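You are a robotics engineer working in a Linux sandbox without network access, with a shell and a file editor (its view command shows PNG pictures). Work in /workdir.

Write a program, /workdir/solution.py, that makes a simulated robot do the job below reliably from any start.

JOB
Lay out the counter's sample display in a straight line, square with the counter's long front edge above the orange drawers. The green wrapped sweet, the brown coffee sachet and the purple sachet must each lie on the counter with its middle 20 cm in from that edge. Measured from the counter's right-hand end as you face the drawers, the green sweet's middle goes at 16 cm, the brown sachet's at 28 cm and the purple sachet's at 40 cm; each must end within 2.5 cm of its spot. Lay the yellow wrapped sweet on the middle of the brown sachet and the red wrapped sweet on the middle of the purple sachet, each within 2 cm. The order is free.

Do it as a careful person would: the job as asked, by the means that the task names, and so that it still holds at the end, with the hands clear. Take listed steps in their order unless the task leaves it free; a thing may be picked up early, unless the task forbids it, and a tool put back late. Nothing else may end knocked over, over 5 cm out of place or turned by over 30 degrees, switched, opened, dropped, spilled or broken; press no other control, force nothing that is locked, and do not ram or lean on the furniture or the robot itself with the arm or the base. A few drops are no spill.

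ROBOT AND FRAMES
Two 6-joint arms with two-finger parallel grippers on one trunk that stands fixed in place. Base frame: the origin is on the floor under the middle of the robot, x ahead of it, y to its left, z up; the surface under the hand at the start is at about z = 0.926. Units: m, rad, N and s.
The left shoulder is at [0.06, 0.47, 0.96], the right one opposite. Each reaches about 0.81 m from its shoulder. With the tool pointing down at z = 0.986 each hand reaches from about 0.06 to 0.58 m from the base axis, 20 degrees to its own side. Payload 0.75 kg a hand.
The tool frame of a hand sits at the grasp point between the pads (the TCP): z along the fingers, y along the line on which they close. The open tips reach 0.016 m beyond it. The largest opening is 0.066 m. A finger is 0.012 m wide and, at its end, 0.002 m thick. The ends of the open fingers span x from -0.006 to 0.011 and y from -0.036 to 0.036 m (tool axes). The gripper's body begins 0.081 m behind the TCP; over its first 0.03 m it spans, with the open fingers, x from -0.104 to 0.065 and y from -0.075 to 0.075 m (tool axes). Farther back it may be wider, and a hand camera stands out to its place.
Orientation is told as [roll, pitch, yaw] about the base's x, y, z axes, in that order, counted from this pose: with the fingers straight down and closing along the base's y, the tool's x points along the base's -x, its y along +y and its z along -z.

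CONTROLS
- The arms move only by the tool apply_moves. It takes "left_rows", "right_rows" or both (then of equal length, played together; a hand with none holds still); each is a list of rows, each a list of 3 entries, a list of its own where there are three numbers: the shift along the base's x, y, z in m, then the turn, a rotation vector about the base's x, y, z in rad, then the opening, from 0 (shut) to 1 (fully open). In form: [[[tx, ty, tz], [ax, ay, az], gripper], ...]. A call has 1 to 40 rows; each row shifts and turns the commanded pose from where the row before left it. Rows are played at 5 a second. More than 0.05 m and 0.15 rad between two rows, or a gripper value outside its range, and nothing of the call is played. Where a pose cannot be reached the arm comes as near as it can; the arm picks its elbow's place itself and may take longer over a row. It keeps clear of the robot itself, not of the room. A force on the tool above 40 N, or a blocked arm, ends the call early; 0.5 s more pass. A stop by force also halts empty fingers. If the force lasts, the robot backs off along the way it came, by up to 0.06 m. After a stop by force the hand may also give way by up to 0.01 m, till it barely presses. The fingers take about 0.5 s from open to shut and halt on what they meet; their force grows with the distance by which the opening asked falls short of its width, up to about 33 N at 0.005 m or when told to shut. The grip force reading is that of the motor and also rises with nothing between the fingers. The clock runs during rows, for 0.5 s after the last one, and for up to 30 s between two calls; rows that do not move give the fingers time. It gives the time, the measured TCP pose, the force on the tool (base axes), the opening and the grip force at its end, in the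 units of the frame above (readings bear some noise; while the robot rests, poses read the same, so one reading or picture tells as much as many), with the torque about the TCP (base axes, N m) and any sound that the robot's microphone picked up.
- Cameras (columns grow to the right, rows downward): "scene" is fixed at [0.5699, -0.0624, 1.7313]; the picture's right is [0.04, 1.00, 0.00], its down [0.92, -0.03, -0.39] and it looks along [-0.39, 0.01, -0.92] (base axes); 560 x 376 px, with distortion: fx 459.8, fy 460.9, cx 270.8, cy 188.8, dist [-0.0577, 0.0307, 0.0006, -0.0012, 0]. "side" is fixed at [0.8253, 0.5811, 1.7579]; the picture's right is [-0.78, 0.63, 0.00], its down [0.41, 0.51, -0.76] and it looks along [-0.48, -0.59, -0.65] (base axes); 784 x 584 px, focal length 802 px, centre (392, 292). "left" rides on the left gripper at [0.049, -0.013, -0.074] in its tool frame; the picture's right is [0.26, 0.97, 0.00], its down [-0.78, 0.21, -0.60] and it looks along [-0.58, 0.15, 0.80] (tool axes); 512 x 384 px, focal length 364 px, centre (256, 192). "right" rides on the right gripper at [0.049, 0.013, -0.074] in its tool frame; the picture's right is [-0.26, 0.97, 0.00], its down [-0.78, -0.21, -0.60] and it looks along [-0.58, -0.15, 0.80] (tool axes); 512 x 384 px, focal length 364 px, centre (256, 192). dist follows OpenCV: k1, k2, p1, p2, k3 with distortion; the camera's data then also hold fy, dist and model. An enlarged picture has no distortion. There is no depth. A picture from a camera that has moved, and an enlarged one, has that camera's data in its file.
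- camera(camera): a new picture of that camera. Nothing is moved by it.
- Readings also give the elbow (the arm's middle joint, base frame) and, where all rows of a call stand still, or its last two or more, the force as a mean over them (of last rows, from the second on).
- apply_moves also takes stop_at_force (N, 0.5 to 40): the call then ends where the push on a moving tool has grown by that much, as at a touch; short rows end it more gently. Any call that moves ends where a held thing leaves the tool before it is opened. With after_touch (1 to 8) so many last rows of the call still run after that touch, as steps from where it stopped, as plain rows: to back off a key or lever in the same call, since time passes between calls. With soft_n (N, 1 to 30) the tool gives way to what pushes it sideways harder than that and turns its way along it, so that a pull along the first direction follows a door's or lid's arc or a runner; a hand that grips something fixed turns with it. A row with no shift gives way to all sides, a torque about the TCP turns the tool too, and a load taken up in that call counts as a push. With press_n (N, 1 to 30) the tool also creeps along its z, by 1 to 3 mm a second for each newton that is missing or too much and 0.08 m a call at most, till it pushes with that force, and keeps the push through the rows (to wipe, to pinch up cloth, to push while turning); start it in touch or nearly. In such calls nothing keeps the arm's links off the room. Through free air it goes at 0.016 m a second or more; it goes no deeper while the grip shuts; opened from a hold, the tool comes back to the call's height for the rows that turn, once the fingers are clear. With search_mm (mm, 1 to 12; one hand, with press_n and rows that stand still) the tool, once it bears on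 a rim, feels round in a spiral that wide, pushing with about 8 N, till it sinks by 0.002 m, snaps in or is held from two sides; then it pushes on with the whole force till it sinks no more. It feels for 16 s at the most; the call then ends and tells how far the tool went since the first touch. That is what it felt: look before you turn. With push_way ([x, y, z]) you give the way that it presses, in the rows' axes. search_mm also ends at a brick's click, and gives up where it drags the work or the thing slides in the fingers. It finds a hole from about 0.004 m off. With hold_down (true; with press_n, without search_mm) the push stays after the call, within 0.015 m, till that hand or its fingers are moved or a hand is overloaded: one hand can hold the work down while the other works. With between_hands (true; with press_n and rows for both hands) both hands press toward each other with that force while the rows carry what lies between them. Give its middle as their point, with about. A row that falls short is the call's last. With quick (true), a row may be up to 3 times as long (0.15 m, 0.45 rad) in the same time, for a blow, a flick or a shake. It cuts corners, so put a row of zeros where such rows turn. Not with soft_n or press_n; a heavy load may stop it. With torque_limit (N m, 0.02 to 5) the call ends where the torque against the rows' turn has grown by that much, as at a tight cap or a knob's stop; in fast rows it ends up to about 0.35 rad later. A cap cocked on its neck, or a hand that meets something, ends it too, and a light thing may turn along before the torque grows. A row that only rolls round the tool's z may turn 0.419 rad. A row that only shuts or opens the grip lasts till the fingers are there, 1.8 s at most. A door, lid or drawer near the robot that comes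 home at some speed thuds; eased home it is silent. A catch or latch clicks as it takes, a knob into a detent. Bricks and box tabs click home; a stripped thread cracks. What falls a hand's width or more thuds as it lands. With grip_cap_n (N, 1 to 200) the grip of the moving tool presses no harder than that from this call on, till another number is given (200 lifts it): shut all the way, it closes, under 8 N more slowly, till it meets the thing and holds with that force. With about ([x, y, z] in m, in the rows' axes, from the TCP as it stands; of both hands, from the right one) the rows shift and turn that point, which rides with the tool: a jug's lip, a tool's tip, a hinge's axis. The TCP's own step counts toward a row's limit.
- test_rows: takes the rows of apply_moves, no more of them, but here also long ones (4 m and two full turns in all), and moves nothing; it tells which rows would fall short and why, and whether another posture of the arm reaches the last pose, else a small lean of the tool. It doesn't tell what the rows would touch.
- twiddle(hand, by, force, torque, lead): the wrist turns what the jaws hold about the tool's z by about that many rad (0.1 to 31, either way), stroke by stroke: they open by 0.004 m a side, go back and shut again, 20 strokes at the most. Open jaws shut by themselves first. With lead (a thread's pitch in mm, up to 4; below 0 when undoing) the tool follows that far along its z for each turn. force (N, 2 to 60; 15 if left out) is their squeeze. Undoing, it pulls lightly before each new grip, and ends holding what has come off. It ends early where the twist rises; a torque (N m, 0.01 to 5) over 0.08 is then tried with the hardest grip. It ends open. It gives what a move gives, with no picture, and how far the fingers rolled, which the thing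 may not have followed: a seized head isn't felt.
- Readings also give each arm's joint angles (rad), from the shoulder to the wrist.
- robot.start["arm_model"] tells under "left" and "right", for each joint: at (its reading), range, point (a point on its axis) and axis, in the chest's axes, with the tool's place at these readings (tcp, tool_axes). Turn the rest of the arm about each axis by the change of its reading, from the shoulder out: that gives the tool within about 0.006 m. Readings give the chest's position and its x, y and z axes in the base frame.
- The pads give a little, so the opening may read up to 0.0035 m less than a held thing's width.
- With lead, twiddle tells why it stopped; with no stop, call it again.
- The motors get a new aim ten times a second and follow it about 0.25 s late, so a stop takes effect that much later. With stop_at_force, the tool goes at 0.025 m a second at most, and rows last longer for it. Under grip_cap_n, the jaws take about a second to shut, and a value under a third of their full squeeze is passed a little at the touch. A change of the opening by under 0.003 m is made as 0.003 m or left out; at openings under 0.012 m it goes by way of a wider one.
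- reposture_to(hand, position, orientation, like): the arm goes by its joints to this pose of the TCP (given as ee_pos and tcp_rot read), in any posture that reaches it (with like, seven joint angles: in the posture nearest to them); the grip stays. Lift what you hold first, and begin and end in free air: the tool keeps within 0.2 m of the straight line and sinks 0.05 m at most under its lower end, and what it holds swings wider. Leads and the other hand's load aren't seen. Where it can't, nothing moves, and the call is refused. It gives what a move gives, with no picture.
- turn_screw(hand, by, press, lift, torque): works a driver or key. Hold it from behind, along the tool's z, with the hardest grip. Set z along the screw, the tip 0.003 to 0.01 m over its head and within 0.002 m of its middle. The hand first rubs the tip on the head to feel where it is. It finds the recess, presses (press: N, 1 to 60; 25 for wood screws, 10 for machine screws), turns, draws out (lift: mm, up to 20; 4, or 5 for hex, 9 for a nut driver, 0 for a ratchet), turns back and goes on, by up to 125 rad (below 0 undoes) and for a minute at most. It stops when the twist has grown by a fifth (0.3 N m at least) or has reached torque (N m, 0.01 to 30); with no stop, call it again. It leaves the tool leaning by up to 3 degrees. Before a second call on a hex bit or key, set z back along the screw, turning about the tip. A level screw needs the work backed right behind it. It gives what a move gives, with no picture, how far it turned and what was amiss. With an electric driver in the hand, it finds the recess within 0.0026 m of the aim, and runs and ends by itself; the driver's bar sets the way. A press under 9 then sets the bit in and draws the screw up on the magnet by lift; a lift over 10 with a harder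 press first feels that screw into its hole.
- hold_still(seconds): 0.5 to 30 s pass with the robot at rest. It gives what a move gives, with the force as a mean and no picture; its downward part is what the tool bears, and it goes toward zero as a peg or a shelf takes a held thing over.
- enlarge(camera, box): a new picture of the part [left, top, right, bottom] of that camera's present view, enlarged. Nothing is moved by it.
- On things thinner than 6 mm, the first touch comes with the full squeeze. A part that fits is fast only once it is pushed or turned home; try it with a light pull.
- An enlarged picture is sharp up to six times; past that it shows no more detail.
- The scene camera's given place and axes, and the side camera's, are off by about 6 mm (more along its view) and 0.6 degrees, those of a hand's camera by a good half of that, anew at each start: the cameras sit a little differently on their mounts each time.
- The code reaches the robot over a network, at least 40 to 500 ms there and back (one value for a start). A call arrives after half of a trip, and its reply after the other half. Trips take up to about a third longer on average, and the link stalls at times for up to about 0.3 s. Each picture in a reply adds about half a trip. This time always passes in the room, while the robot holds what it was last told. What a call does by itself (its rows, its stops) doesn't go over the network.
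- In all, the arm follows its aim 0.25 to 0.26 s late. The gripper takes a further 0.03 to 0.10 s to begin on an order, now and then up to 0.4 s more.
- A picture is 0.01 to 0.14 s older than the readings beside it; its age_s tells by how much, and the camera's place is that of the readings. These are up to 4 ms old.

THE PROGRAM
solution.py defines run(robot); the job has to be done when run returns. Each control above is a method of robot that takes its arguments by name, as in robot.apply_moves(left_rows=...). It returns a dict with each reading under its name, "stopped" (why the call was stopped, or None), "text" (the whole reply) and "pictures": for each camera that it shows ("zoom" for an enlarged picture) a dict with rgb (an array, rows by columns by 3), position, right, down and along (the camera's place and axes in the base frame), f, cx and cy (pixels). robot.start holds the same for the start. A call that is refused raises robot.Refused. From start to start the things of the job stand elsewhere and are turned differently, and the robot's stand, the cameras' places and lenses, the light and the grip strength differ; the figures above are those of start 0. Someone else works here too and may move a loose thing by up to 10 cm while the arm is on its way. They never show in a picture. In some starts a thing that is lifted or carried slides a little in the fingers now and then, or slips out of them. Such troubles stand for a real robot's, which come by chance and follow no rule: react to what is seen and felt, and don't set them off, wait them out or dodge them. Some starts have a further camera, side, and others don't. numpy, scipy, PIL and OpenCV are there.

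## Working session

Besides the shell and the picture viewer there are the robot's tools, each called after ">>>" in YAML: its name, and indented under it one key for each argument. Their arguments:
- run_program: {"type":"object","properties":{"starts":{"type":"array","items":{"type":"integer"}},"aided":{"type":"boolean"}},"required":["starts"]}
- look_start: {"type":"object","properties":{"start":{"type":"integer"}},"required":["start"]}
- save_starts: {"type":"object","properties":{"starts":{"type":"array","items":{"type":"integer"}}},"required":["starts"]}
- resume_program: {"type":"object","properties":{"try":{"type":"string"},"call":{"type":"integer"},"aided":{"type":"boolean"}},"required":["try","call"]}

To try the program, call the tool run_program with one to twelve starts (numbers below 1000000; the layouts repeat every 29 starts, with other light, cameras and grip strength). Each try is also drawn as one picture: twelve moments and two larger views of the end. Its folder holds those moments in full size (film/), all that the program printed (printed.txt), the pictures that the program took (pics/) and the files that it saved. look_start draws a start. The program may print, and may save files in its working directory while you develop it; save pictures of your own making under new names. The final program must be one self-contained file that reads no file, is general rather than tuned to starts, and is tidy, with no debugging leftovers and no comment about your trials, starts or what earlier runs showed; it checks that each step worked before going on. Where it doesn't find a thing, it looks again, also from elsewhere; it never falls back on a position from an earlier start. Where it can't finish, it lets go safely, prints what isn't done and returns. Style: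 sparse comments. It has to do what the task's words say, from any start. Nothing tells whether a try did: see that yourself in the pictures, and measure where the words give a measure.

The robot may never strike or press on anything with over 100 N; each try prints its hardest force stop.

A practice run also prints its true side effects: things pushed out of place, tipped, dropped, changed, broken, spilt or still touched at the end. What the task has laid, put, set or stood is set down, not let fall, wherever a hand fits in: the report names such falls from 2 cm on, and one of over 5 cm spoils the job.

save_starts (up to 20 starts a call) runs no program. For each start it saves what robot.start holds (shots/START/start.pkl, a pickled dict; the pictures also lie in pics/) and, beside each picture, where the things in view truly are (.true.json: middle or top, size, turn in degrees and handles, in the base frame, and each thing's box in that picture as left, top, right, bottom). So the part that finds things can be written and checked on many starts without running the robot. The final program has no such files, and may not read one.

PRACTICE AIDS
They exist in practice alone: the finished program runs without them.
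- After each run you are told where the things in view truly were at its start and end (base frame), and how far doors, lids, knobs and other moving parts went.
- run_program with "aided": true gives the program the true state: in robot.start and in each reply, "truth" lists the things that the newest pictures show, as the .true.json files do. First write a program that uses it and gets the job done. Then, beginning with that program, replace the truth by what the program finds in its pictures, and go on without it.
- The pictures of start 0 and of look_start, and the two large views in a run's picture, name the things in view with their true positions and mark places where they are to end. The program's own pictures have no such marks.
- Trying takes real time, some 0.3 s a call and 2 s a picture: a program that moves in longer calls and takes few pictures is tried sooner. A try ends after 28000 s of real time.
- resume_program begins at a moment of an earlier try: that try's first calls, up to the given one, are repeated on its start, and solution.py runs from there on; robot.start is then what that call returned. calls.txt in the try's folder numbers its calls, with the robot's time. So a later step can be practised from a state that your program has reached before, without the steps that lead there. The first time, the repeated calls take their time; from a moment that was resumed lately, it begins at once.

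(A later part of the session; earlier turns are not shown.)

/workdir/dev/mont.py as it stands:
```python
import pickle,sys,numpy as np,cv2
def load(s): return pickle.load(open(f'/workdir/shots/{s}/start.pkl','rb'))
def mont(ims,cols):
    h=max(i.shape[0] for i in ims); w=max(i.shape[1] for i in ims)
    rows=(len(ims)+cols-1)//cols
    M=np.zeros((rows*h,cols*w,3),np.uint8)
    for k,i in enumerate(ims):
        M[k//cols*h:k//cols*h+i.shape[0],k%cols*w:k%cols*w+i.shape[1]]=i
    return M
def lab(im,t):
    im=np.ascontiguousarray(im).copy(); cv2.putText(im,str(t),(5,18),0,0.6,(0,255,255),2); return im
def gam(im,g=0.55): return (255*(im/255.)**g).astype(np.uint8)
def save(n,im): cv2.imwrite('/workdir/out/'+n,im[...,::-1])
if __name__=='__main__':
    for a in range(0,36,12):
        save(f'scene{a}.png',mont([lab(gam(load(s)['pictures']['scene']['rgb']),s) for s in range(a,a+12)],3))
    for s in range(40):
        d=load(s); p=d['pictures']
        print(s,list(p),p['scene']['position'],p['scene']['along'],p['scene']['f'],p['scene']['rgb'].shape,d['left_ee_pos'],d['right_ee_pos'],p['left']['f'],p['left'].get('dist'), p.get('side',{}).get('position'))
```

>>> run_program:
  starts: [1,2,7,4]
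  aided: true

```text
start 1: the program ran to its end; ended at 56 s after 63 calls; force stops 0; side effects: none; picture: runs/005_start1/film.png
truly, at the start (base frame, m): coffee sachet middle [0.433, 0.123, 0.93], turned -90.0 degrees; ube powder sachet middle [0.292, 0.211, 0.93], turned -90.0 degrees; wrapped polvoron middle [0.361, 0.003, 0.932], turned -90.0 degrees; wrapped polvoron middle [0.353, -0.197, 0.932], turned -90.0 degrees; wrapped polvoron middle [0.36, -0.104, 0.932], turned -90.0 degrees; calamansi middle [0.577, -0.066, 0.943], turned -137.0 degrees; calamansi middle [0.576, 0.035, 0.943], turned -75.0 degrees; calamansi middle [0.583, -0.025, 0.943], turned 57.0 degrees; calamansi middle [0.595, 0.067, 0.943], turned 105.0 degrees; calamansi middle [0.606, 0.098, 0.943], turned 157.0 degrees; calamansi middle [0.598, 0.009, 0.943], turned -124.0 degrees; calamansi middle [0.616, -0.029, 0.943], turned -139.0 degrees; calamansi middle [0.613, 0.038, 0.943], turned -169.0 degrees; calamansi middle [0.631, -0.059, 0.943], turned -4.0 degrees; calamansi middle [0.631, 0.068, 0.943], turned -125.0 degrees; calamansi middle [0.633, 0.121, 0.943], turned 60.0 degrees
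truly, at the end (base frame, m): coffee sachet middle [0.433, 0.123, 0.93], turned -90.0 degrees; ube powder sachet middle [0.292, 0.211, 0.93], turned -90.0 degrees; wrapped polvoron middle [0.361, 0.003, 0.932], turned -90.0 degrees; wrapped polvoron middle [0.353, -0.197, 0.932], turned -90.0 degrees; wrapped polvoron middle [0.36, -0.104, 0.932], turned -90.0 degrees; calamansi middle [0.577, -0.066, 0.943], turned -137.0 degrees; calamansi middle [0.583, -0.025, 0.943], turned 57.0 degrees; calamansi middle [0.576, 0.035, 0.943], turned -75.0 degrees; calamansi middle [0.598, 0.009, 0.943], turned -124.0 degrees; calamansi middle [0.616, -0.029, 0.943], turned -139.0 degrees; calamansi middle [0.631, -0.059, 0.943], turned -4.0 degrees; calamansi middle [0.631, 0.001, 0.943], turned -59.0 degrees; calamansi middle [0.613, 0.038, 0.943], turned -169.0 degrees; calamansi middle [0.595, 0.067, 0.943], turned 105.0 degrees; calamansi middle [0.664, -0.074, 0.943], turned 139.0 degrees; calamansi middle [0.656, -0.032, 0.943], turned -134.0 degrees
 -0.021, 0.0] [-7.4, -4.4, -10.2] None t 28.7 []
go right [0.361 0.003 1.052] -> [0.3633, -0.0001, 1.0462] [0.005, -0.292, 1.56] [-16.6, -22.9, -11.5] None t 33.1 []
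go right [0.361 0.003 1.052] -> [0.3623, 0.0044, 1.0521] [0.0, -0.304, 1.574] [-16.8, -24.1, -12.7] None t 33.9 []
go right [0.361 0.003 1.007] -> [0.3619, 0.0057, 0.9874] [0.026, -0.267, 1.566] [18.6, 25.9, 5.4] None t 35.0 []
go right [0.361 0.003 1.007] -> [0.3603, 0.0036, 1.0083] [-0.001, -0.304, 1.571] [17.7, 24.2, 5.6] None t 35.7 []
go right [0.361 0.003 0.977] -> [0.3594, 0.0014, 0.9768] [-0.002, -0.298, 1.569] [16.8, 22.5, 2.9] None t 36.8 []
go right [0.361 0.003 0.977] -> [0.3594, 0.0014, 0.9763] [-0.002, -0.298, 1.569] [2.2, 3.9, -6.2] None t 37.6 []
go right [0.361 0.003 1.052] -> [0.3604, 0.0029, 1.0729] [-0.019, -0.33, 1.587] [-17.1, -23.1, -13.2] None t 38.9 []
go right [ 0.353 -0.197  1.052] -> [0.3566, -0.1911, 1.0442] [0.018, 0.004, 1.565] [14.0, 13.5, 3.6] None t 40.9 []
go right [ 0.353 -0.197  1.052] -> [0.3524, -0.199, 1.0528] [0.003, 0.002, 1.574] [13.8, 13.8, 6.1] None t 41.6 []
go right [ 0.353 -0.197  1.007] -> [0.3516, -0.2002, 1.0124] [-0.004, -0.003, 1.574] [10.6, 9.8, 5.2] None t 42.7 []
go right [ 0.353 -0.197  1.007] -> [0.352, -0.199, 1.0099] [-0.014, -0.005, 1.564] [1.1, 1.2, 3.4] None t 43.5 []
go right [ 0.353 -0.197  0.977] -> [0.3535, -0.1956, 0.9831] [-0.014, -0.014, 1.569] [1.9, 0.5, 6.5] None t 44.6 []
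go right [ 0.353 -0.197  0.977] -> [0.3535, -0.1956, 0.9772] [-0.002, -0.003, 1.567] [-0.1, 0.2, 4.6] None t 45.4 []
go right [ 0.353 -0.197  1.052] -> [0.352, -0.1975, 1.0328] [0.035, 0.031, 1.574] [0.7, -0.8, -7.8] None t 46.6 []
go right [ 0.36  -0.104  1.052] -> [0.3578, -0.131, 1.0611] [-0.014, -0.049, -2.38] [-13.6, -15.7, -9.2] None t 51.0 []
go right [ 0.36  -0.104  1.052] -> [0.3571, -0.13, 1.0604] [-0.014, -0.049, -2.379] [-14.4, -16.6, -9.1] None t 51.8 []
go right [ 0.36  -0.104  1.007] -> [0.3555, -0.1287, 1.0607] [-0.012, -0.049, -2.374] [-9.0, -11.3, -5.4] None t 52.7 []
go right [ 0.36  -0.104  1.007] -> [0.355, -0.1278, 1.0608] [-0.012, -0.049, -2.372] [-8.9, -10.8, -3.2] None t 53.5 []
go right [ 0.36  -0.104  0.977] -> [0.3542, -0.1265, 1.0606] [-0.009, -0.046, -2.367] [-2.3, -4.4, 1.3] None t 54.4 []
go right [ 0.36  -0.104  0.977] -> [0.3536, -0.1252, 1.0604] [-0.009, -0.044, -2.365] [-1.4, -3.5, 1.3] None t 55.1 []
go right [ 0.36  -0.104  1.052] -> [0.353, -0.1246, 1.0605] [-0.009, -0.043, -2.362] [-3.8, -4.3, -0.4] None t 56.0 []

start 2: the program ran to its end; ended at 63 s after 63 calls; force stops 0; side effects: none; picture: runs/005_start2/film.png
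truly, at the start (base frame, m): coffee sachet middle [0.294, 0.064, 0.93], turned -90.0 degrees; halo-halo counter top [0.58, 0.7, 0.926], turned -90.0 degrees; ube powder sachet middle [0.432, 0.182, 0.93], turned -90.0 degrees; wrapped polvoron middle [0.268, -0.12, 0.932], turned -90.0 degrees; wrapped polvoron middle [0.27, -0.238, 0.932], turned -90.0 degrees; wrapped polvoron middle [0.399, -0.277, 0.932], turned -90.0 degrees; calamansi middle [0.577, -0.116, 0.943], turned -137.0 degrees; calamansi middle [0.583, -0.075, 0.943], turned 57.0 degrees; calamansi middle [0.576, -0.015, 0.943], turned -75.0 degrees; calamansi middle [0.594, 0.017, 0.943], turned 105.0 degrees; calamansi middle [0.606, 0.048, 0.943], turned 157.0 degrees; calamansi middle [0.598, -0.041, 0.943], turned -124.0 degrees; calamansi middle [0.616, -0.079, 0.943], turned -139.0 degrees; calamansi middle [0.631, -0.109, 0.943], turned -4.0 degrees; calamansi middle [0.613, -0.012, 0.943], turned -169.0 degrees; calamansi middle [0.633, 0.071, 0.943], turned 60.0 degrees
truly, at the end (base frame, m): coffee sachet middle [0.294, 0.064, 0.93], turned -90.0 degrees; halo-halo counter top [0.58, 0.7, 0.926], turned -90.0 degrees; ube powder sachet middle [0.432, 0.182, 0.93], turned -90.0 degrees; wrapped polvoron middle [0.268, -0.12, 0.932], turned -90.0 degrees; wrapped polvoron middle [0.27, -0.238, 0.932], turned -90.0 degrees; wrapped polvoron middle [0.399, -0.277, 0.932], turned -90.0 degrees; calamansi middle [0.577, -0.116, 0.943], turned -137.0 degrees; mango middle [0.67, -0.26, 0.952], turned -10.0 degrees; calamansi middle [0.583, -0.075, 0.943], turned 57.0 degrees; calamansi middle [0.631, -0.109, 0.943], turned -4.0 degrees; calamansi middle [0.616, -0.079, 0.943], turned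 -139.0 degrees; calamansi middle [0.664, -0.124, 0.943], turned 139.0 degrees; calamansi middle [0.598, -0.041, 0.943], turned -124.0 degrees; calamansi middle [0.576, -0.015, 0.943], turned -75.0 degrees; calamansi middle [0.656, -0.082, 0.943], turned -134.0 degrees; calamansi middle [0.631, -0.049, 0.943], turned -59.0 degrees
truly, parts that move: linen drawer slides from 0 (shut) to 370 (open) mm: 0 at the start, 0 to 0 on the way, 0 at the end
 1.1219] [-0.026, 0.009, -0.005] [2.7, -0.2, -7.6] None t 32.1 []
go right [ 0.268 -0.12   1.052] -> [0.2682, -0.1249, 1.0496] [0.012, -0.288, 1.555] [-6.6, -11.8, -4.9] None t 35.7 []
go right [ 0.268 -0.12   1.052] -> [0.2684, -0.1189, 1.0514] [-0.002, -0.3, 1.576] [-7.6, -10.9, -5.0] None t 36.5 []
go right [ 0.268 -0.12   1.007] -> [0.2679, -0.1174, 1.0121] [-0.01, -0.313, 1.58] [0.7, 1.6, 6.5] None t 37.8 []
go right [ 0.268 -0.12   1.007] -> [0.2677, -0.1183, 1.007] [-0.006, -0.304, 1.573] [1.0, 1.5, 6.3] None t 38.6 []
go right [ 0.268 -0.12   0.977] -> [0.2685, -0.1207, 0.9774] [0.005, -0.299, 1.571] [0.6, 2.0, 6.4] None t 39.9 []
go right [ 0.268 -0.12   0.977] -> [0.2685, -0.1209, 0.9753] [0.005, -0.3, 1.566] [1.7, 2.0, 6.6] None t 40.8 []
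go right [ 0.268 -0.12   1.052] -> [0.2681, -0.1191, 1.0344] [0.021, -0.267, 1.56] [1.8, -0.8, -7.4] None t 42.2 []
go right [ 0.27  -0.238  1.052] -> [0.2712, -0.2333, 1.063] [-0.005, -0.025, 1.576] [9.4, 11.0, 3.9] None t 43.9 []
go right [ 0.27  -0.238  1.052] -> [0.2688, -0.2408, 1.0521] [0.002, 0.007, 1.576] [8.5, 10.4, 5.6] None t 44.7 []
go right [ 0.27  -0.238  1.007] -> [0.2692, -0.2401, 1.0143] [-0.014, -0.012, 1.569] [3.1, 2.5, 5.1] None t 46.1 []
go right [ 0.27  -0.238  1.007] -> [0.2696, -0.239, 1.0085] [-0.007, -0.003, 1.569] [1.3, 1.0, 5.4] None t 47.0 []
go right [ 0.27  -0.238  0.977] -> [0.2708, -0.2376, 0.9774] [-0.003, 0.0, 1.571] [0.4, 0.8, 6.9] None t 48.2 []
go right [ 0.27  -0.238  0.977] -> [0.2703, -0.2371, 0.976] [0.002, -0.002, 1.571] [-0.6, 1.4, 5.2] None t 49.1 []
go right [ 0.27  -0.238  1.052] -> [0.2704, -0.2381, 1.0379] [0.026, 0.025, 1.571] [0.0, 2.4, -8.5] None t 50.6 []
go right [ 0.399 -0.277  1.052] -> [0.395, -0.2779, 1.062] [-0.036, -0.033, -1.566] [-14.3, -6.7, -8.7] None t 56.4 []
go right [ 0.399 -0.277  1.052] -> [0.4016, -0.2753, 1.0496] [-0.012, -0.007, -1.576] [9.6, 6.5, 6.3] None t 57.2 []
go right [ 0.399 -0.277  1.007] -> [0.3992, -0.277, 1.002] [-0.009, -0.003, -1.578] [14.0, 8.3, 3.0] None t 58.5 []
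go right [ 0.399 -0.277  1.007] -> [0.3986, -0.278, 1.0029] [-0.004, -0.002, -1.569] [5.6, 4.2, -4.8] None t 59.3 []
go right [ 0.399 -0.277  0.977] -> [0.399, -0.2775, 0.9877] [0.014, 0.009, -1.565] [7.4, 5.2, 4.0] None t 60.4 []
go right [ 0.399 -0.277  0.977] -> [0.3987, -0.2777, 0.9816] [0.017, 0.011, -1.573] [0.1, -1.1, 4.0] None t 61.4 []
go right [ 0.399 -0.277  1.052] -> [0.3986, -0.2776, 1.0397] [-0.017, -0.014, -1.569] [-6.0, -4.0, -8.2] None t 62.8 []

start 7: the program ran to its end; ended at 84 s after 63 calls; force stops 0; side effects: none; picture: runs/005_start7/film.png
truly, at the start (base frame, m): coffee sachet middle [0.351, 0.015, 0.93], turned -90.0 degrees; ube powder sachet middle [0.285, 0.173, 0.93], turned -90.0 degrees; wrapped polvoron middle [0.276, -0.042, 0.932], turned -90.0 degrees; wrapped polvoron middle [0.362, -0.179, 0.932], turned -90.0 degrees; wrapped polvoron middle [0.269, -0.298, 0.932], turned -90.0 degrees; calamansi middle [0.577, -0.116, 0.943], turned -137.0 degrees; calamansi middle [0.583, -0.075, 0.943], turned 57.0 degrees; calamansi middle [0.576, -0.015, 0.943], turned -75.0 degrees; calamansi middle [0.594, 0.017, 0.943], turned 105.0 degrees; calamansi middle [0.616, -0.079, 0.943], turned -139.0 degrees; calamansi middle [0.631, -0.109, 0.943], turned -4.0 degrees; calamansi middle [0.598, -0.041, 0.943], turned -124.0 degrees; calamansi middle [0.606, 0.048, 0.943], turned 157.0 degrees; mango middle [0.67, -0.26, 0.952], turned -10.0 degrees; calamansi middle [0.613, -0.011, 0.943], turned -169.0 degrees; calamansi middle [0.664, -0.124, 0.943], turned 139.0 degrees
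truly, at the end (base frame, m): coffee sachet middle [0.351, 0.015, 0.93], turned -90.0 degrees; ube powder sachet middle [0.285, 0.173, 0.93], turned -90.0 degrees; wrapped polvoron middle [0.276, -0.042, 0.932], turned -90.0 degrees; wrapped polvoron middle [0.362, -0.179, 0.932], turned -90.0 degrees; wrapped polvoron middle [0.269, -0.298, 0.932], turned -90.0 degrees; calamansi middle [0.577, -0.116, 0.943], turned -137.0 degrees; calamansi middle [0.583, -0.075, 0.943], turned 57.0 degrees; calamansi middle [0.616, -0.079, 0.943], turned -139.0 degrees; calamansi middle [0.576, -0.015, 0.943], turned -75.0 degrees; calamansi middle [0.598, -0.041, 0.943], turned -124.0 degrees; calamansi middle [0.631, -0.049, 0.943], turned -59.0 degrees
.1311] [-0.042, -0.016, 0.002] [-9.1, -4.1, -11.6] None t 43.0 []
go right [ 0.276 -0.042  1.052] -> [0.2739, -0.047, 1.0495] [0.005, -0.292, 1.557] [-8.8, -16.3, -8.2] None t 47.5 []
go right [ 0.276 -0.042  1.052] -> [0.2762, -0.0397, 1.052] [0.0, -0.304, 1.578] [-10.1, -16.5, -8.5] None t 48.6 []
go right [ 0.276 -0.042  1.007] -> [0.2764, -0.04, 1.0125] [-0.007, -0.309, 1.571] [2.8, 5.1, 6.3] None t 50.8 []
go right [ 0.276 -0.042  1.007] -> [0.2752, -0.0412, 1.009] [-0.002, -0.304, 1.571] [2.9, 4.4, 7.4] None t 51.9 []
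go right [ 0.276 -0.042  0.977] -> [0.2763, -0.0426, 0.9779] [-0.002, -0.297, 1.573] [1.2, 3.8, 7.1] None t 53.8 []
go right [ 0.276 -0.042  0.977] -> [0.2759, -0.0421, 0.9752] [0.009, -0.297, 1.569] [0.3, 2.5, 6.2] None t 55.0 []
go right [ 0.276 -0.042  1.052] -> [0.2771, -0.0419, 1.0283] [0.022, -0.264, 1.567] [-1.4, -1.3, -9.2] None t 57.2 []
go right [ 0.362 -0.179  1.052] -> [0.362, -0.1756, 1.0561] [0.015, -0.014, 1.571] [-2.6, -1.9, -8.9] None t 59.3 []
go right [ 0.362 -0.179  1.052] -> [0.3641, -0.1797, 1.0571] [-0.009, -0.01, 1.569] [15.5, 15.5, 7.3] None t 60.5 []
go right [ 0.362 -0.179  1.007] -> [0.3602, -0.1804, 1.0109] [-0.01, 0.0, 1.574] [12.5, 11.4, 3.7] None t 62.5 []
go right [ 0.362 -0.179  1.007] -> [0.3594, -0.1796, 1.0101] [-0.009, -0.002, 1.572] [-6.0, -5.0, -4.2] None t 63.6 []
go right [ 0.362 -0.179  0.977] -> [0.3623, -0.1786, 0.9862] [-0.017, -0.014, 1.571] [2.3, 2.2, 7.4] None t 65.5 []
go right [ 0.362 -0.179  0.977] -> [0.3634, -0.1792, 0.9771] [0.0, -0.004, 1.571] [2.2, 2.7, 6.0] None t 66.7 []
go right [ 0.362 -0.179  1.052] -> [0.3627, -0.1795, 1.038] [0.028, 0.023, 1.564] [-5.4, -6.0, -9.2] None t 68.8 []
go right [ 0.269 -0.298  1.052] -> [0.2716, -0.2942, 1.0603] [-0.042, -0.038, -1.558] [9.8, 10.3, 5.6] None t 74.7 []
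go right [ 0.269 -0.298  1.052] -> [0.2684, -0.299, 1.0536] [-0.007, -0.007, -1.574] [9.4, 8.1, 7.3] None t 75.9 []
go right [ 0.269 -0.298  1.007] -> [0.268, -0.2999, 1.0103] [0.014, 0.009, -1.576] [5.3, 4.6, 7.0] None t 77.7 []
go right [ 0.269 -0.298  1.007] -> [0.2682, -0.2994, 1.0079] [0.011, 0.007, -1.573] [-3.2, -3.3, -0.9] None t 78.9 []
go right [ 0.269 -0.298  0.977] -> [0.2686, -0.2969, 0.9794] [0.002, 0.007, -1.562] [2.0, 1.4, 7.0] None t 80.8 []
go right [ 0.269 -0.298  0.977] -> [0.2689, -0.2977, 0.9769] [0.0, 0.0, -1.571] [2.2, 1.2, 7.7] None t 81.9 []
go right [ 0.269 -0.298  1.052] -> [0.268, -0.2978, 1.0376] [-0.03, -0.024, -1.571] [-0.1, 0.8, -9.9] None t 84.0 []

start 4: the program ran to its end; ended at 69 s after 63 calls; force stops 0; side effects: none; picture: runs/005_start4/film.png
truly, at the start (base frame, m): coffee sachet middle [0.362, 0.038, 0.93], turned -90.0 degrees; ube powder sachet middle [0.281, 0.239, 0.93], turned -90.0 degrees; wrapped polvoron middle [0.254, -0.058, 0.932], turned -90.0 degrees; wrapped polvoron middle [0.253, -0.165, 0.932], turned -90.0 degrees; wrapped polvoron middle [0.317, -0.254, 0.932], turned -90.0 degrees; calamansi middle [0.577, -0.116, 0.943], turned -137.0 degrees; calamansi middle [0.576, -0.015, 0.943], turned -75.0 degrees; calamansi middle [0.583, -0.075, 0.943], turned 57.0 degrees; calamansi middle [0.594, 0.017, 0.943], turned 105.0 degrees; calamansi middle [0.606, 0.048, 0.943], turned 157.0 degrees; calamansi middle [0.598, -0.041, 0.943], turned -124.0 degrees; calamansi middle [0.616, -0.079, 0.943], turned -139.0 degrees; calamansi middle [0.613, -0.012, 0.943], turned -169.0 degrees; calamansi middle [0.631, -0.109, 0.943], turned -4.0 degrees; calamansi middle [0.631,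 0.018, 0.943], turned -125.0 degrees; calamansi middle [0.633, 0.071, 0.943], turned 60.0 degrees
truly, at the end (base frame, m): coffee sachet middle [0.362, 0.038, 0.93], turned -90.0 degrees; ube powder sachet middle [0.302, 0.173, 0.93], turned -90.0 degrees; wrapped polvoron middle [0.254, -0.058, 0.932], turned -90.0 degrees; wrapped polvoron middle [0.253, -0.165, 0.932], turned -90.0 degrees; wrapped polvoron middle [0.317, -0.254, 0.932], turned -90.0 degrees; calamansi middle [0.577, -0.116, 0.943], turned -137.0 degrees; calamansi middle [0.583, -0.075, 0.943], turned 57.0 degrees; calamansi middle [0.631, -0.109, 0.943], turned -4.0 degrees; calamansi middle [0.616, -0.079, 0.943], turned -139.0 degrees; mango middle [0.67, -0.26, 0.952], turned -10.0 degrees; calamansi middle [0.576, -0.015, 0.943], turned -75.0 degrees; calamansi middle [0.598, -0.041, 0.943], turned -124.0 degrees; calamansi middle [0.664, -0.124, 0.943], turned 139.0 degrees; calamansi middle [0.631, -0.049, 0.943], turned -59.0 degrees; ice cube middle [0.61, 0.496, 0.953], turned -90.0 degrees; calamansi middle [0.656, -0.082, 0.943], turned -134.0 degrees
5, 1.1298] [-0.03, -0.014, -0.003] [-7.3, -3.8, -10.6] None t 35.2 []
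go right [ 0.254 -0.058  1.052] -> [0.2533, -0.063, 1.0468] [0.003, -0.29, 1.562] [-6.9, -14.5, -5.3] None t 39.3 []
go right [ 0.254 -0.058  1.052] -> [0.2554, -0.0564, 1.0523] [-0.004, -0.305, 1.569] [-8.6, -16.6, -9.5] None t 40.2 []
go right [ 0.254 -0.058  1.007] -> [0.2541, -0.0551, 1.0142] [-0.003, -0.309, 1.58] [0.8, 1.3, 7.5] None t 41.7 []
go right [ 0.254 -0.058  1.007] -> [0.2539, -0.0578, 1.0057] [0.0, -0.295, 1.571] [1.2, 2.4, 7.0] None t 42.7 []
go right [ 0.254 -0.058  0.977] -> [0.253, -0.058, 0.9783] [0.003, -0.296, 1.571] [0.6, 1.6, 6.8] None t 43.9 []
go right [ 0.254 -0.058  0.977] -> [0.2534, -0.0576, 0.9753] [-0.002, -0.302, 1.569] [1.5, 2.8, 6.1] None t 44.9 []
go right [ 0.254 -0.058  1.052] -> [0.2542, -0.0564, 1.0296] [0.019, -0.267, 1.569] [-0.8, 0.5, -8.4] None t 46.5 []
go right [ 0.253 -0.165  1.052] -> [0.2555, -0.1603, 1.0646] [-0.005, -0.024, 1.573] [8.3, 15.4, 4.6] None t 48.1 []
go right [ 0.253 -0.165  1.052] -> [0.253, -0.1686, 1.0538] [0.008, 0.007, 1.573] [8.8, 13.1, 7.2] None t 49.0 []
go right [ 0.253 -0.165  1.007] -> [0.2523, -0.167, 1.0125] [-0.009, -0.01, 1.566] [4.8, 7.4, 6.0] None t 50.5 []
go right [ 0.253 -0.165  1.007] -> [0.2529, -0.1661, 1.0099] [-0.012, -0.016, 1.566] [-0.4, -2.1, 3.1] None t 51.5 []
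go right [ 0.253 -0.165  0.977] -> [0.2531, -0.1655, 0.9787] [-0.002, 0.002, 1.572] [0.9, 1.8, 7.5] None t 53.1 []
go right [ 0.253 -0.165  0.977] -> [0.2532, -0.1651, 0.9772] [-0.002, 0.002, 1.572] [2.0, 1.2, 7.4] None t 54.1 []
go right [ 0.253 -0.165  1.052] -> [0.2528, -0.1646, 1.0336] [0.023, 0.033, 1.571] [0.4, 0.1, -9.4] None t 55.7 []
go right [ 0.317 -0.254  1.052] -> [0.3176, -0.2527, 1.055] [-0.052, -0.063, -1.559] [-0.2, 0.1, -8.6] None t 61.5 []
go right [ 0.317 -0.254  1.052] -> [0.3188, -0.2527, 1.0559] [0.003, 0.003, -1.574] [12.8, 11.2, 7.0] None t 62.4 []
go right [ 0.317 -0.254  1.007] -> [0.3153, -0.2562, 1.0123] [0.01, 0.007, -1.575] [8.4, 7.6, 4.8] None t 63.9 []
go right [ 0.317 -0.254  1.007] -> [0.3153, -0.2557, 1.0105] [0.012, 0.011, -1.574] [-1.9, -1.5, 3.6] None t 64.8 []
go right [ 0.317 -0.254  0.977] -> [0.3186, -0.2529, 0.9795] [0.005, 0.003, -1.573] [2.5, 0.5, 6.9] None t 66.3 []
go right [ 0.317 -0.254  0.977] -> [0.3169, -0.2544, 0.9763] [0.002, 0.0, -1.568] [2.0, 0.8, 7.0] None t 67.2 []
go right [ 0.317 -0.254  1.052] -> [0.3175, -0.2544, 1.0352] [-0.03, -0.028, -1.567] [0.6, 0.0, -9.7] None t 68.9 []
```

```bash
cd /workdir; python3 -c "
import sys; sys.path.insert(0,'dev')
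from mont import *
for s in (1,7):
  L=pickle.load(open(f'runs/005_start{s}/log.pkl','rb'))
  ims=[lab(p['rgb'],i) for i,(n,k,o) in enumerate(L) if n=='camera' for c,p in o['pictures'].items() if c in('left','right')]
  save(f'h{s}.png',cv2.resize(mont(ims[:12],3),None,fx=0.9,fy=0.9,interpolation=cv2.INTER_AREA))
"
```

```text
(no output)
```

View /workdir/out/h1.png

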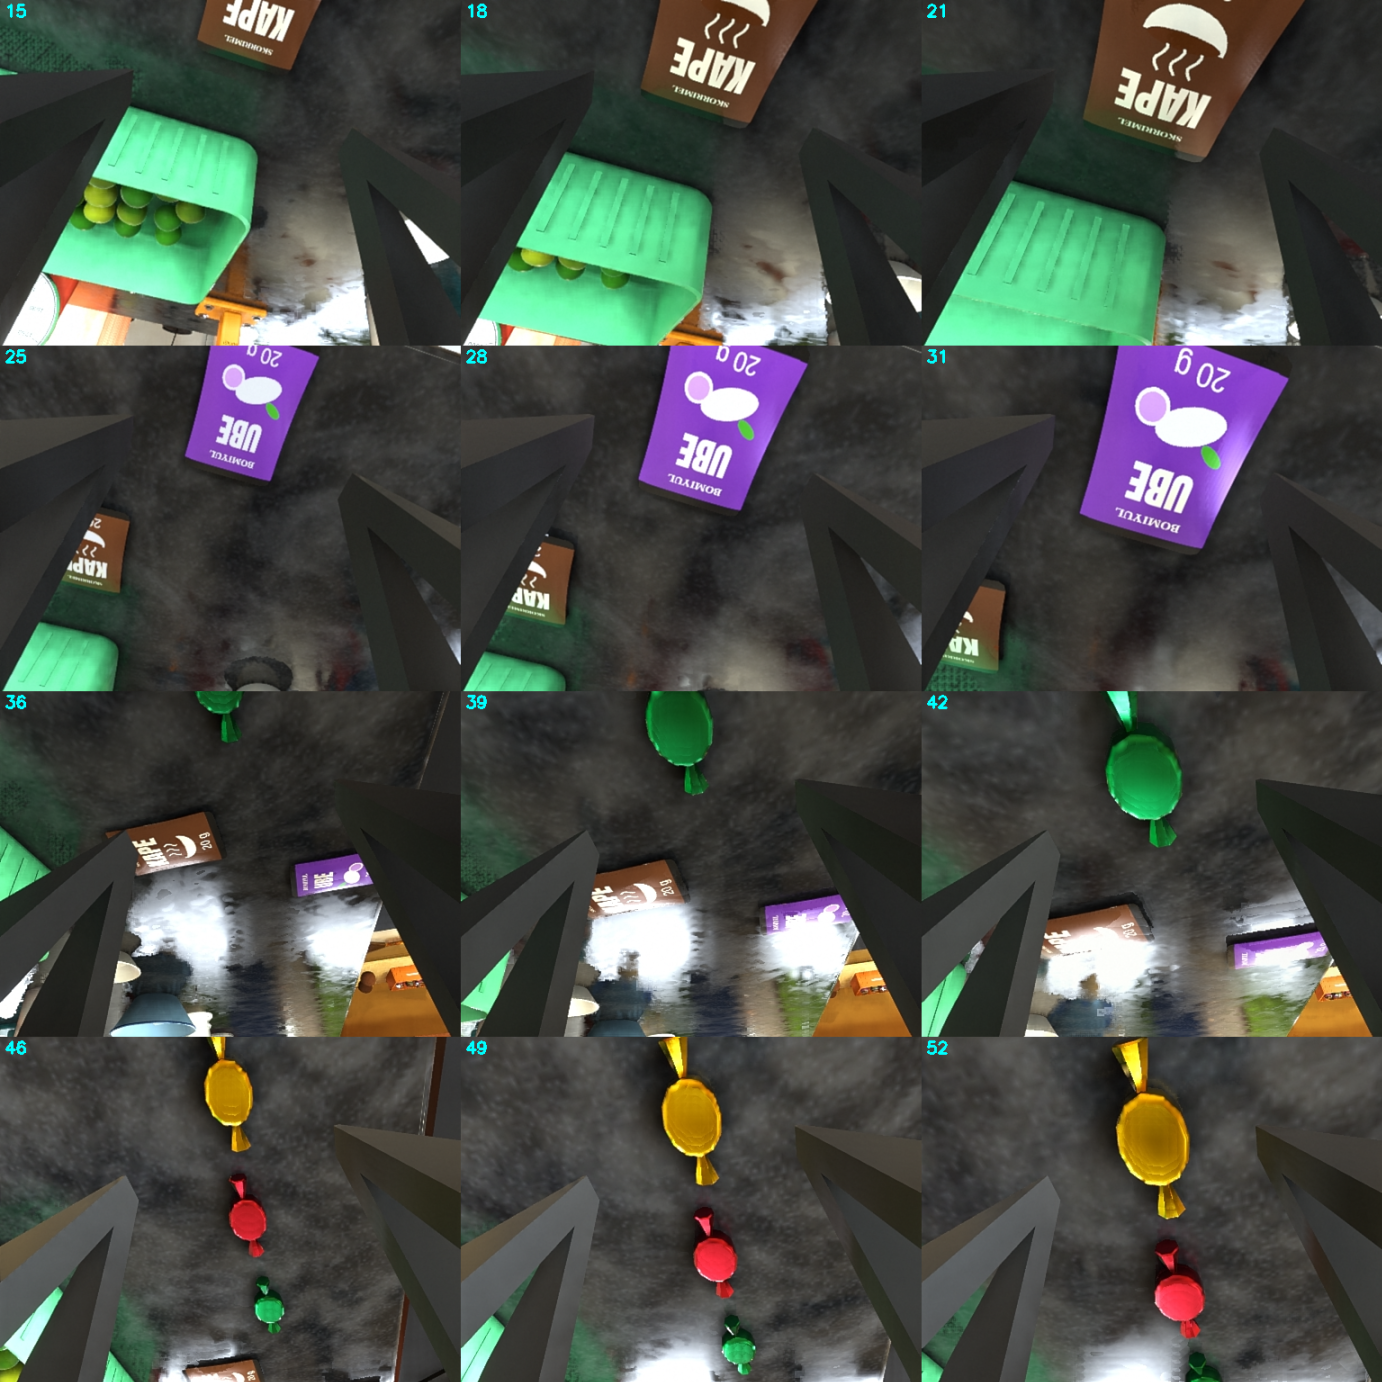

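```bash
cd /workdir; cat > dev/ortho.py <<'E'
import sys; sys.path.insert(0,'/workdir/dev')
from mont import *
def proj(p,P):
    q=(np.array(P)-p['position'])@np.array([p['right'],p['down'],p['along']]).T
    z=np.maximum(q[...,2:],1e-3)
    return q[...,:2]/z*p['f']+[p['cx'],p['cy']]
def ortho(p,c,half,res,z=0.926,img=None):
    g=np.arange(-half,half,res); X,Y=np.meshgrid(c[0]-g,c[1]-g,indexing='ij')
    u=proj(p,np.stack([X,Y,np.full_like(X,z)],-1)).astype(np.float32)
    return cv2.remap(p['rgb'] if img is None else img,u[...,0],u[...,1],cv2.INTER_LINEAR)
def bp(im,a=1.5,b=7):
    g=np.log(cv2.cvtColor(im,cv2.COLOR_RGB2GRAY).astype(np.float32)+10)
    return cv2.GaussianBlur(g,(0,0),a)-cv2.GaussianBlur(g,(0,0),b)
if __name__=='__main__':
    ims=[]
    for s in (1,7,4):
        L=pickle.load(open(f'runs/005_start{s}/log.pkl','rb'))
        P=[o['pictures'] for n,k,o in L if n=='camera']
        Z=[o['pictures']['zoom'] for n,k,o in L if n=='enlarge']
        H=[p[c] for p in P for c in p if c in('left','right')]
        c=H[3]['position'][:2]+[0.09,0]
        z=min(Z,key=lambda z:np.linalg.norm(proj(z,[*c,0.926])-[280,188]))
        for p in [z]+H[3:6]:
            o=ortho(p,c,0.09,0.0005); ims.append(np.dstack([(128+bp(o)*1200).clip(0,255).astype(np.uint8)]*3))
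    save('a.png',mont(ims,4))
E
python3 dev/ortho.py
```

```text
(no output)
```

View /workdir/out/a.png

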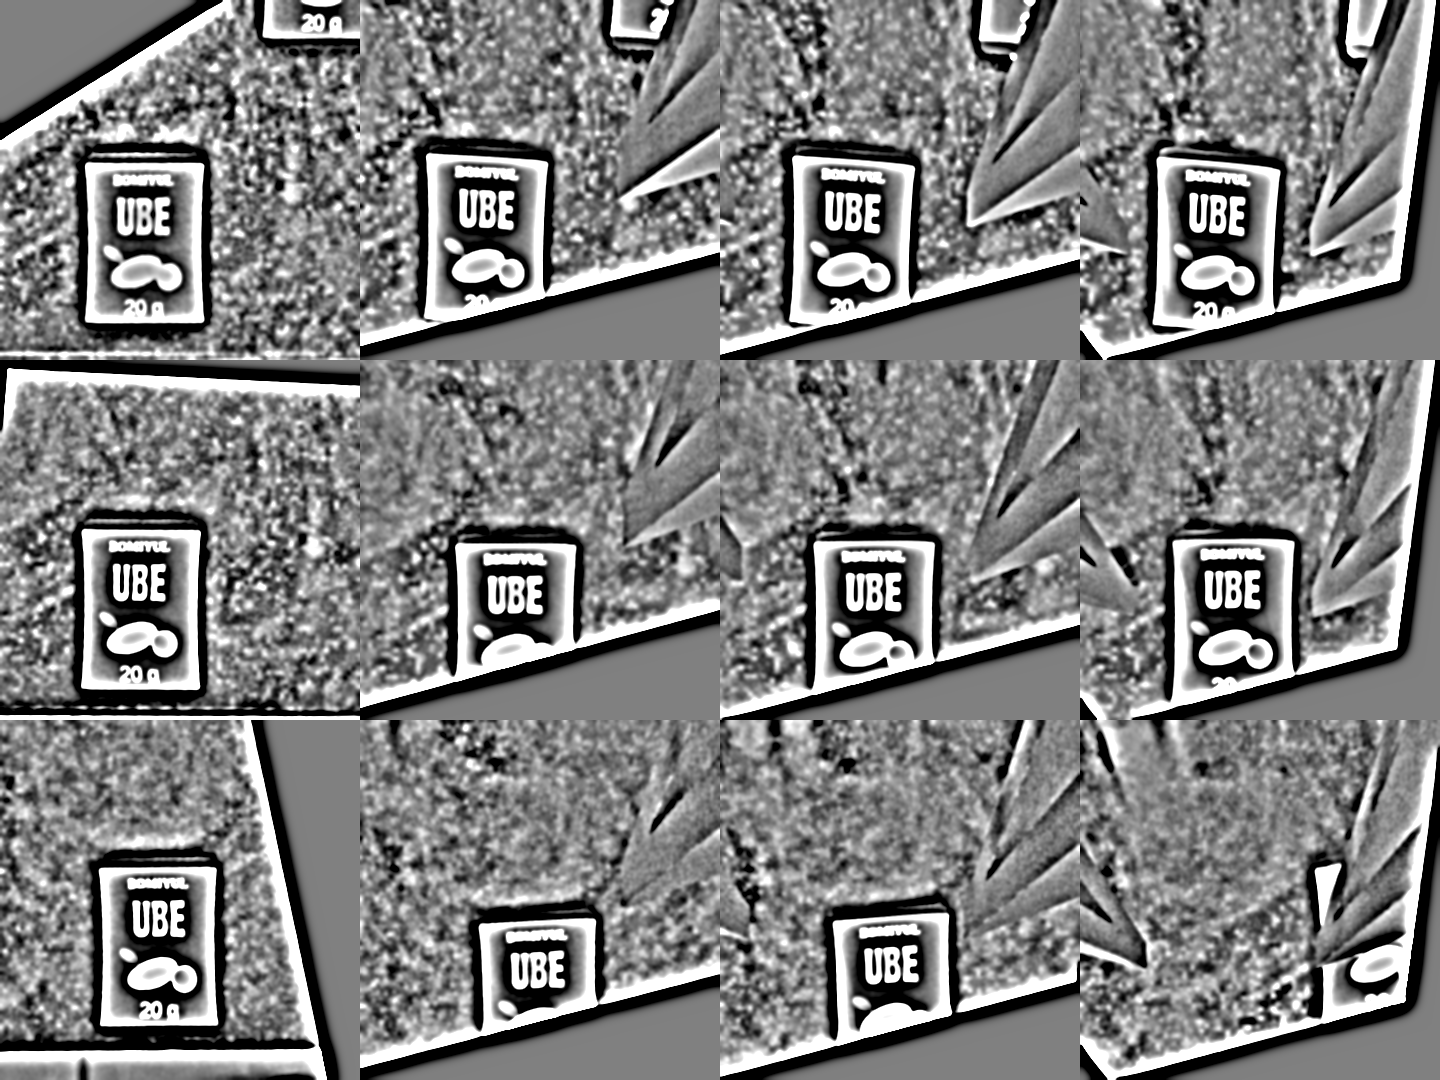

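```bash
cd /workdir; cat > dev/reg.py <<'E'
import sys,time; sys.path.insert(0,'/workdir/dev')
from mont import *
from ortho import proj
from scipy.optimize import least_squares
from scipy.spatial.transform import Rotation as Rot
np.set_printoptions(precision=1,suppress=True,linewidth=200)
Z=0.926; RES=0.001; X0,Y0,NX,NY=0.1,-0.55,560,1100
def grid(i0=0,i1=NX,j0=0,j1=NY):
    X,Y=np.meshgrid(X0+RES*np.arange(i0,i1),Y0+RES*np.arange(j0,j1),indexing='ij'); return np.stack([X,Y,np.full_like(X,Z)],-1)
def warp(p,G,img,ss=False):
    u=proj(p,G).astype(np.float32)
    return cv2.remap(img,u[...,0]-.5,u[...,1]-.5,cv2.INTER_LINEAR)
def speckle(rgb,ok,a=0.8,b=5):
    g=np.log(rgb.astype(np.float32).mean(2)+10); w=ok.astype(np.float32)
    f=lambda s: cv2.GaussianBlur(g*w,(0,0),s)/(cv2.GaussianBlur(w,(0,0),s)+1e-4)
    d=(f(a)-f(b))*w
    sd=np.sqrt(cv2.GaussianBlur(d*d,(0,0),6)/(cv2.GaussianBlur(w,(0,0),6)+1e-4)+1e-5)
    return (d/sd).clip(-2.5,2.5)
def plain(rgb):
    s=cv2.GaussianBlur(rgb,(0,0),1.2).astype(np.float32); mx=s.max(2); mn=s.min(2)
    return ((mx-mn)<0.3*mx+6)&(mx<200)
def build(zooms):
    G=grid(); S=np.zeros((NX,NY),np.float32); W=S.copy()
    for p in zooms:
        im=warp(p,G,cv2.GaussianBlur(p['rgb'].astype(np.float32),(0,0),0.5)); ins=warp(p,G,np.ones(p['rgb'].shape[:2],np.float32))>.99
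        ok=cv2.erode((ins&plain(im)).astype(np.uint8),np.ones((7,7)))>0
        S+=speckle(im,ok); W+=ok
    return S/np.maximum(W,1)
def moved(p,x,tcp):
    R=Rot.from_rotvec(x[3:]).as_matrix()
    return dict(p,position=tcp+x[:3]+R@(p['position']-tcp),right=R@p['right'],down=R@p['down'],along=R@p['along'])
def hit(p,u,z=Z):
    n=(np.array(u)-[p['cx'],p['cy']])/p['f']; w=p['along']+n[...,:1]*p['right']+n[...,1:]*p['down']
    return p['position']+w*(z-p['position'][2])/w[...,2:]
def fingers(h):
    m=np.ones((384,512),np.uint8)
    cv2.fillPoly(m,[np.array(q) for q in ([(0,65),(165,65),(165,120),(20,384),(0,384)],[(385,128),(512,210),(512,384),(420,384),(360,170)])],0)
    return m if h=='left' else m[:,::-1].copy()
def register(M,p,h,tcp,verbose=False):
    x=np.zeros(6); img=cv2.GaussianBlur(p['rgb'].astype(np.float32),(0,0),0.8); fm=fingers(h).astype(np.float32)
    G=grid()
    for it,(half,srch) in enumerate([(20,32),(16,8),(14,4)]):
        q=moved(p,x,tcp); im=warp(q,G,img); v=G-q['position']
        ok=(warp(q,G,fm)>.99)&(v@q['along']>0.02)&(np.hypot(v[...,0],v[...,1])<-2*v[...,2])&plain(im)
        ok=cv2.erode(ok.astype(np.uint8),np.ones((5,5)))>0
        S=speckle(im,ok); cov=cv2.blur(ok.astype(np.float32),(2*half+1,)*2); A=[];Bm=[];C=[]
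        m=half+srch
        for i in range(m,NX-m,10):
            for j in range(m,NY-m,10):
                if cov[i,j]<0.6: continue
                r=cv2.matchTemplate(M[i-m:i+m+1,j-m:j+m+1],S[i-half:i+half+1,j-half:j+half+1],cv2.TM_CCORR)/(2*half+1)**2
                a,b=np.unravel_index(r.argmax(),r.shape)
                if min(a,b)==0 or max(a,b)==2*srch: continue
                sub=lambda l,c,rr:(l-rr)/(2*(l-2*c+rr)-1e-9)
                d=np.array([a-srch+sub(*r[a-1:a+2,b]),b-srch+sub(*r[a,b-1:b+2]),0])*RES
                A.append(G[i,j]);Bm.append(G[i,j]+d);C.append(r[a,b])
        A,Bm,C=np.array(A),np.array(Bm),np.array(C)
        if len(A)<8: return None
        if it==0:
            T,inl=cv2.estimateAffine2D(A[:,:2]*1000,Bm[:,:2]*1000,ransacReprojThreshold=2.0,maxIters=5000); keep=inl[:,0]>0
        else: keep=C>0.1
        if keep.sum()<6: return None
        U=proj(q,A[keep])
        res=lambda x: np.r_[((hit(moved(p,x,tcp),U)-Bm[keep])[:,:2]/0.001).ravel(),x[:3]/0.008,x[3:]/0.06]
        f=least_squares(res,x,loss='cauchy',f_scale=1.0,x_scale=0.01); x=f.x
        e=np.hypot(*f.fun[:-6].reshape(-1,2).T)
        if it==0: n0=(keep.sum(),len(A))
    return x,n0,(e<1).sum(),len(A),np.median(e),np.median(C)
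if __name__=='__main__':
  for s in (1,2,7,4):
    L=pickle.load(open(f'runs/005_start{s}/log.pkl','rb'))
    M=build([o['pictures']['zoom'] for n,k,o in L if n=='enlarge'])
    for i,(n,k,o) in enumerate(L):
        if n=='camera' and k['camera'] in('left','right'):
            h=k['camera']; tcp=np.array(L[i-1][2][h+'_ee_pos']); t=time.time()
            r=register(M,o['pictures'][h],h,tcp)
            print(s,i,h,'z%.3f'%tcp[2],*(['mm',r[0][:3]*1000,'deg',np.degrees(r[0][3:]),*r[1],r[2],r[3],'%.2f %.2f'%r[4:]] if r else ['fail']))
E
python3 dev/reg.py
```

```text
1 15 left z1.049 mm [9.1 3.9 1.7] deg [-4.5  3.   0.5] 111 152 123 134 0.21 0.61
1 18 left z1.003 mm [9.  3.6 1.5] deg [-4.4  2.9  1.1] 69 103 87 92 0.21 0.54
1 21 left z0.976 mm [9.1 3.7 1.6] deg [-4.4  2.8  1.5] 40 60 49 57 0.27 0.48
1 25 left z1.051 mm [6.1 0.1 3.3] deg [-4.4  2.7  1.2] 281 422 343 372 0.17 0.74
1 28 left z1.008 mm [ 6.2 -0.3  2.9] deg [-4.3  2.6  1.8] 208 335 263 294 0.18 0.69
1 31 left z0.974 mm [ 6.4 -0.4  2.4] deg [-4.2  2.4  2.2] 138 197 190 197 0.17 0.66
1 36 right z1.052 mm [ 8.7 -1.8  0. ] deg [-0.8  0.3  1.9] 309 375 305 374 0.20 0.66
1 39 right z1.008 mm [ 8.4 -1.7 -0.3] deg [-0.8  0.1  1.8] 201 203 196 215 0.13 0.71
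1 42 right z0.976 mm [ 8.6 -1.8 -0.1] deg [-0.8  0.3  1.8] 114 116 121 134 0.20 0.63
1 46 right z1.053 mm [ 7.9 -1.   1.9] deg [-0.6  0.9  1.7] 580 661 640 662 0.14 0.77
1 49 right z1.010 mm [ 7.8 -1.4  2. ] deg [-0.7  0.9  1.7] 350 354 373 383 0.15 0.71
1 52 right z0.977 mm [ 8.  -1.4  2. ] deg [-0.7  0.8  1.6] 213 214 222 232 0.15 0.65
1 56 right z1.060 mm [11.4  4.6  2.2] deg [-0.3  0.6  1.8] 261 461 283 360 0.14 0.69
1 59 right z1.061 mm [11.9  4.4  2. ] deg [-0.3  0.8  1.8] 264 445 280 379 0.14 0.67
1 62 right z1.060 mm [12.7  4.1  1.6] deg [-0.2  1.1  1.7] 266 464 280 398 0.20 0.63
2 15 left z1.050 mm [-6.6 12.4  5.2] deg [ 2.3  2.2 -2.5] 276 438 400 454 0.21 0.71
2 18 left z1.002 mm [-6.6 12.3  4.9] deg [ 2.4  2.  -2.4] 149 203 237 244 0.17 0.70
2 21 left z0.974 mm [-6.3 11.9  5.3] deg [ 2.5  2.1 -2.1] 85 110 123 129 0.21 0.57
2 25 left z1.054 mm [-6.9  9.5  7.8] deg [ 0.5  2.4 -3.5] 230 263 309 335 0.16 0.70
2 28 left z0.999 mm [-7.   8.9  7.5] deg [ 0.6  2.6 -3.2] 155 217 240 284 0.23 0.65
2 31 left z0.972 mm [-6.8  9.1  6.9] deg [ 0.5  2.4 -3.2] 141 182 195 220 0.19 0.60
2 36 right z1.051 mm [-4.6  9.4 -4.8] deg [-1.  -1.8  1.2] 250 326 294 323 0.15 0.72
2 39 right z1.007 mm [-5.1  9.  -4.3] deg [-1.3 -1.8  1.4] 174 201 170 189 0.17 0.71
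2 42 right z0.975 mm [-5.4  8.7 -4.2] deg [-1.2 -1.9  1.4] 106 111 98 104 0.22 0.62
2 46 right z1.052 mm [-4.1  7.3 -4.1] deg [-1.2 -1.5  1.2] 408 556 468 492 0.16 0.71
2 49 right z1.008 mm [-4.1  6.9 -3.9] deg [-1.2 -1.4  1.5] 256 328 317 326 0.17 0.67
2 52 right z0.976 mm [-4.1  6.8 -4. ] deg [-1.1 -1.3  1.8] 149 166 163 171 0.22 0.59
2 56 right z1.050 mm [-1.6  1.4 -3.3] deg [-1.8 -1.8  1.1] 122 129 131 133 0.14 0.66
2 59 right z1.003 mm [-1.7  1.2 -3.6] deg [-1.7 -1.7  1.3] 72 72 83 84 0.13 0.61
2 62 right z0.982 mm [-1.2  0.6 -3.1] deg [-1.2 -1.4  1.2] 52 52 60 61 0.18 0.61
7 15 left z1.048 mm [6.9 2.7 1.8] deg [ 0.2 -0.5  0.1] 294 315 299 322 0.21 0.66
7 18 left z1.005 mm [6.5 2.8 2.1] deg [ 0.1 -0.6 -0.2] 211 211 229 243 0.22 0.66
7 21 left z0.976 mm [6.5 2.6 1.7] deg [ 0.2 -0.7 -0.2] 113 115 119 121 0.17 0.62
7 25 left z1.050 mm [7.9 5.1 2. ] deg [ 0.5 -0.5 -0.1] 523 629 571 617 0.20 0.72
7 28 left z1.008 mm [7.6 5.  1.6] deg [ 0.4 -0.6 -0.2] 372 413 413 427 0.19 0.73
7 31 left z0.973 mm [7.7 5.3 1.2] deg [ 0.3 -0.7 -0.4] 207 207 217 220 0.19 0.66
7 36 right z1.052 mm [ 7.3 13.9  1.2] deg [ 1.4  0.5 -5.6] 163 268 224 284 0.34 0.57
7 39 right z1.009 mm [ 7.4 13.6  1.2] deg [ 1.4  0.5 -5.5] 111 173 133 175 0.37 0.52
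7 42 right z0.975 mm [ 7.7 13.8  0.7] deg [ 1.3  0.5 -5.5] 70 90 80 93 0.26 0.55
7 46 right z1.057 mm [ 9.  10.9 -1.6] deg [ 1.  -1.3 -5.5] 294 487 521 595 0.20 0.71
7 49 right z1.010 mm [ 8.9 10.6 -2. ] deg [ 1.2 -1.3 -5.4] 245 286 301 328 0.17 0.74
7 52 right z0.977 mm [ 8.6 11.1 -2. ] deg [ 0.9 -1.4 -5.5] 180 197 191 198 0.16 0.74
7 56 right z1.054 mm [7.6 4.2 2. ] deg [ 1.   0.6 -5.6] 26 125 38 51 0.32 0.38
7 59 right z1.008 mm [ -1.1 -54.4   7. ] deg [ 11.1   3.9 -11.1] 17 97 5 25 1.45 0.13
7 62 right z0.977 mm [-1.9  5.5  4.1] deg [ 2.4 -5.8 -1.2] 13 93 11 45 1.35 0.16
4 15 left z1.050 mm [18.  -0.9  8.3] deg [ 2.7 -2.9  0.3] 42 169 299 332 0.20 0.66
4 18 left z1.001 mm [18.6 -1.2  7.9] deg [ 2.8 -2.9 -0.6] 24 107 181 212 0.22 0.57
4 21 left z0.976 mm [18.  -2.5  7.6] deg [ 2.8 -3.  -0.9] 22 79 117 124 0.19 0.55
4 25 left z1.051 mm [20.5  2.4  4.9] deg [ 3.6 -2.3 -1. ] 96 518 610 694 0.24 0.66
4 28 left z1.006 mm [20.1  2.2  5. ] deg [ 3.6 -2.2 -1.7] 86 316 385 425 0.22 0.63
4 31 left z0.974 mm [19.9  1.9  5.2] deg [ 3.5 -2.2 -2.1] 64 204 229 255 0.21 0.61
4 36 right z1.052 mm [19.5  7.4 -2.8] deg [-1.8 -3.5 -2.7] 95 182 273 310 0.20 0.64
4 39 right z1.006 mm [18.9  7.  -2.9] deg [-1.9 -3.4 -1.9] 112 162 154 174 0.19 0.66
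4 42 right z0.975 mm [18.4  7.  -2.6] deg [-2.  -3.  -1.4] 82 90 89 96 0.22 0.57
4 46 right z1.054 mm [ 49.6  21.2 -11.1] deg [1.4 6.4 3.5] 21 413 23 168 2.09 0.17
4 49 right z1.010 mm [ 20.1  16.4 -41.4] deg [ 7.6  0.6 -5.7] 15 96 11 46 1.65 0.23
4 52 right z0.977 mm [23.9  5.6 -0.9] deg [-2.  -4.6 -1.5] 95 150 169 179 0.16 0.63
4 56 right z1.056 mm [-20.5 -20.   24.7] deg [ 5.  -4.7 -4.2] 14 106 10 57 1.86 0.18
4 59 right z1.010 mm [26.6 -0.   0.1] deg [-3.4 -3.8 -2.3] 54 104 104 133 0.25 0.59
4 62 right z0.976 mm [25.3 -0.4  0.7] deg [-2.7 -4.4 -1.6] 55 71 84 85 0.15 0.58
```

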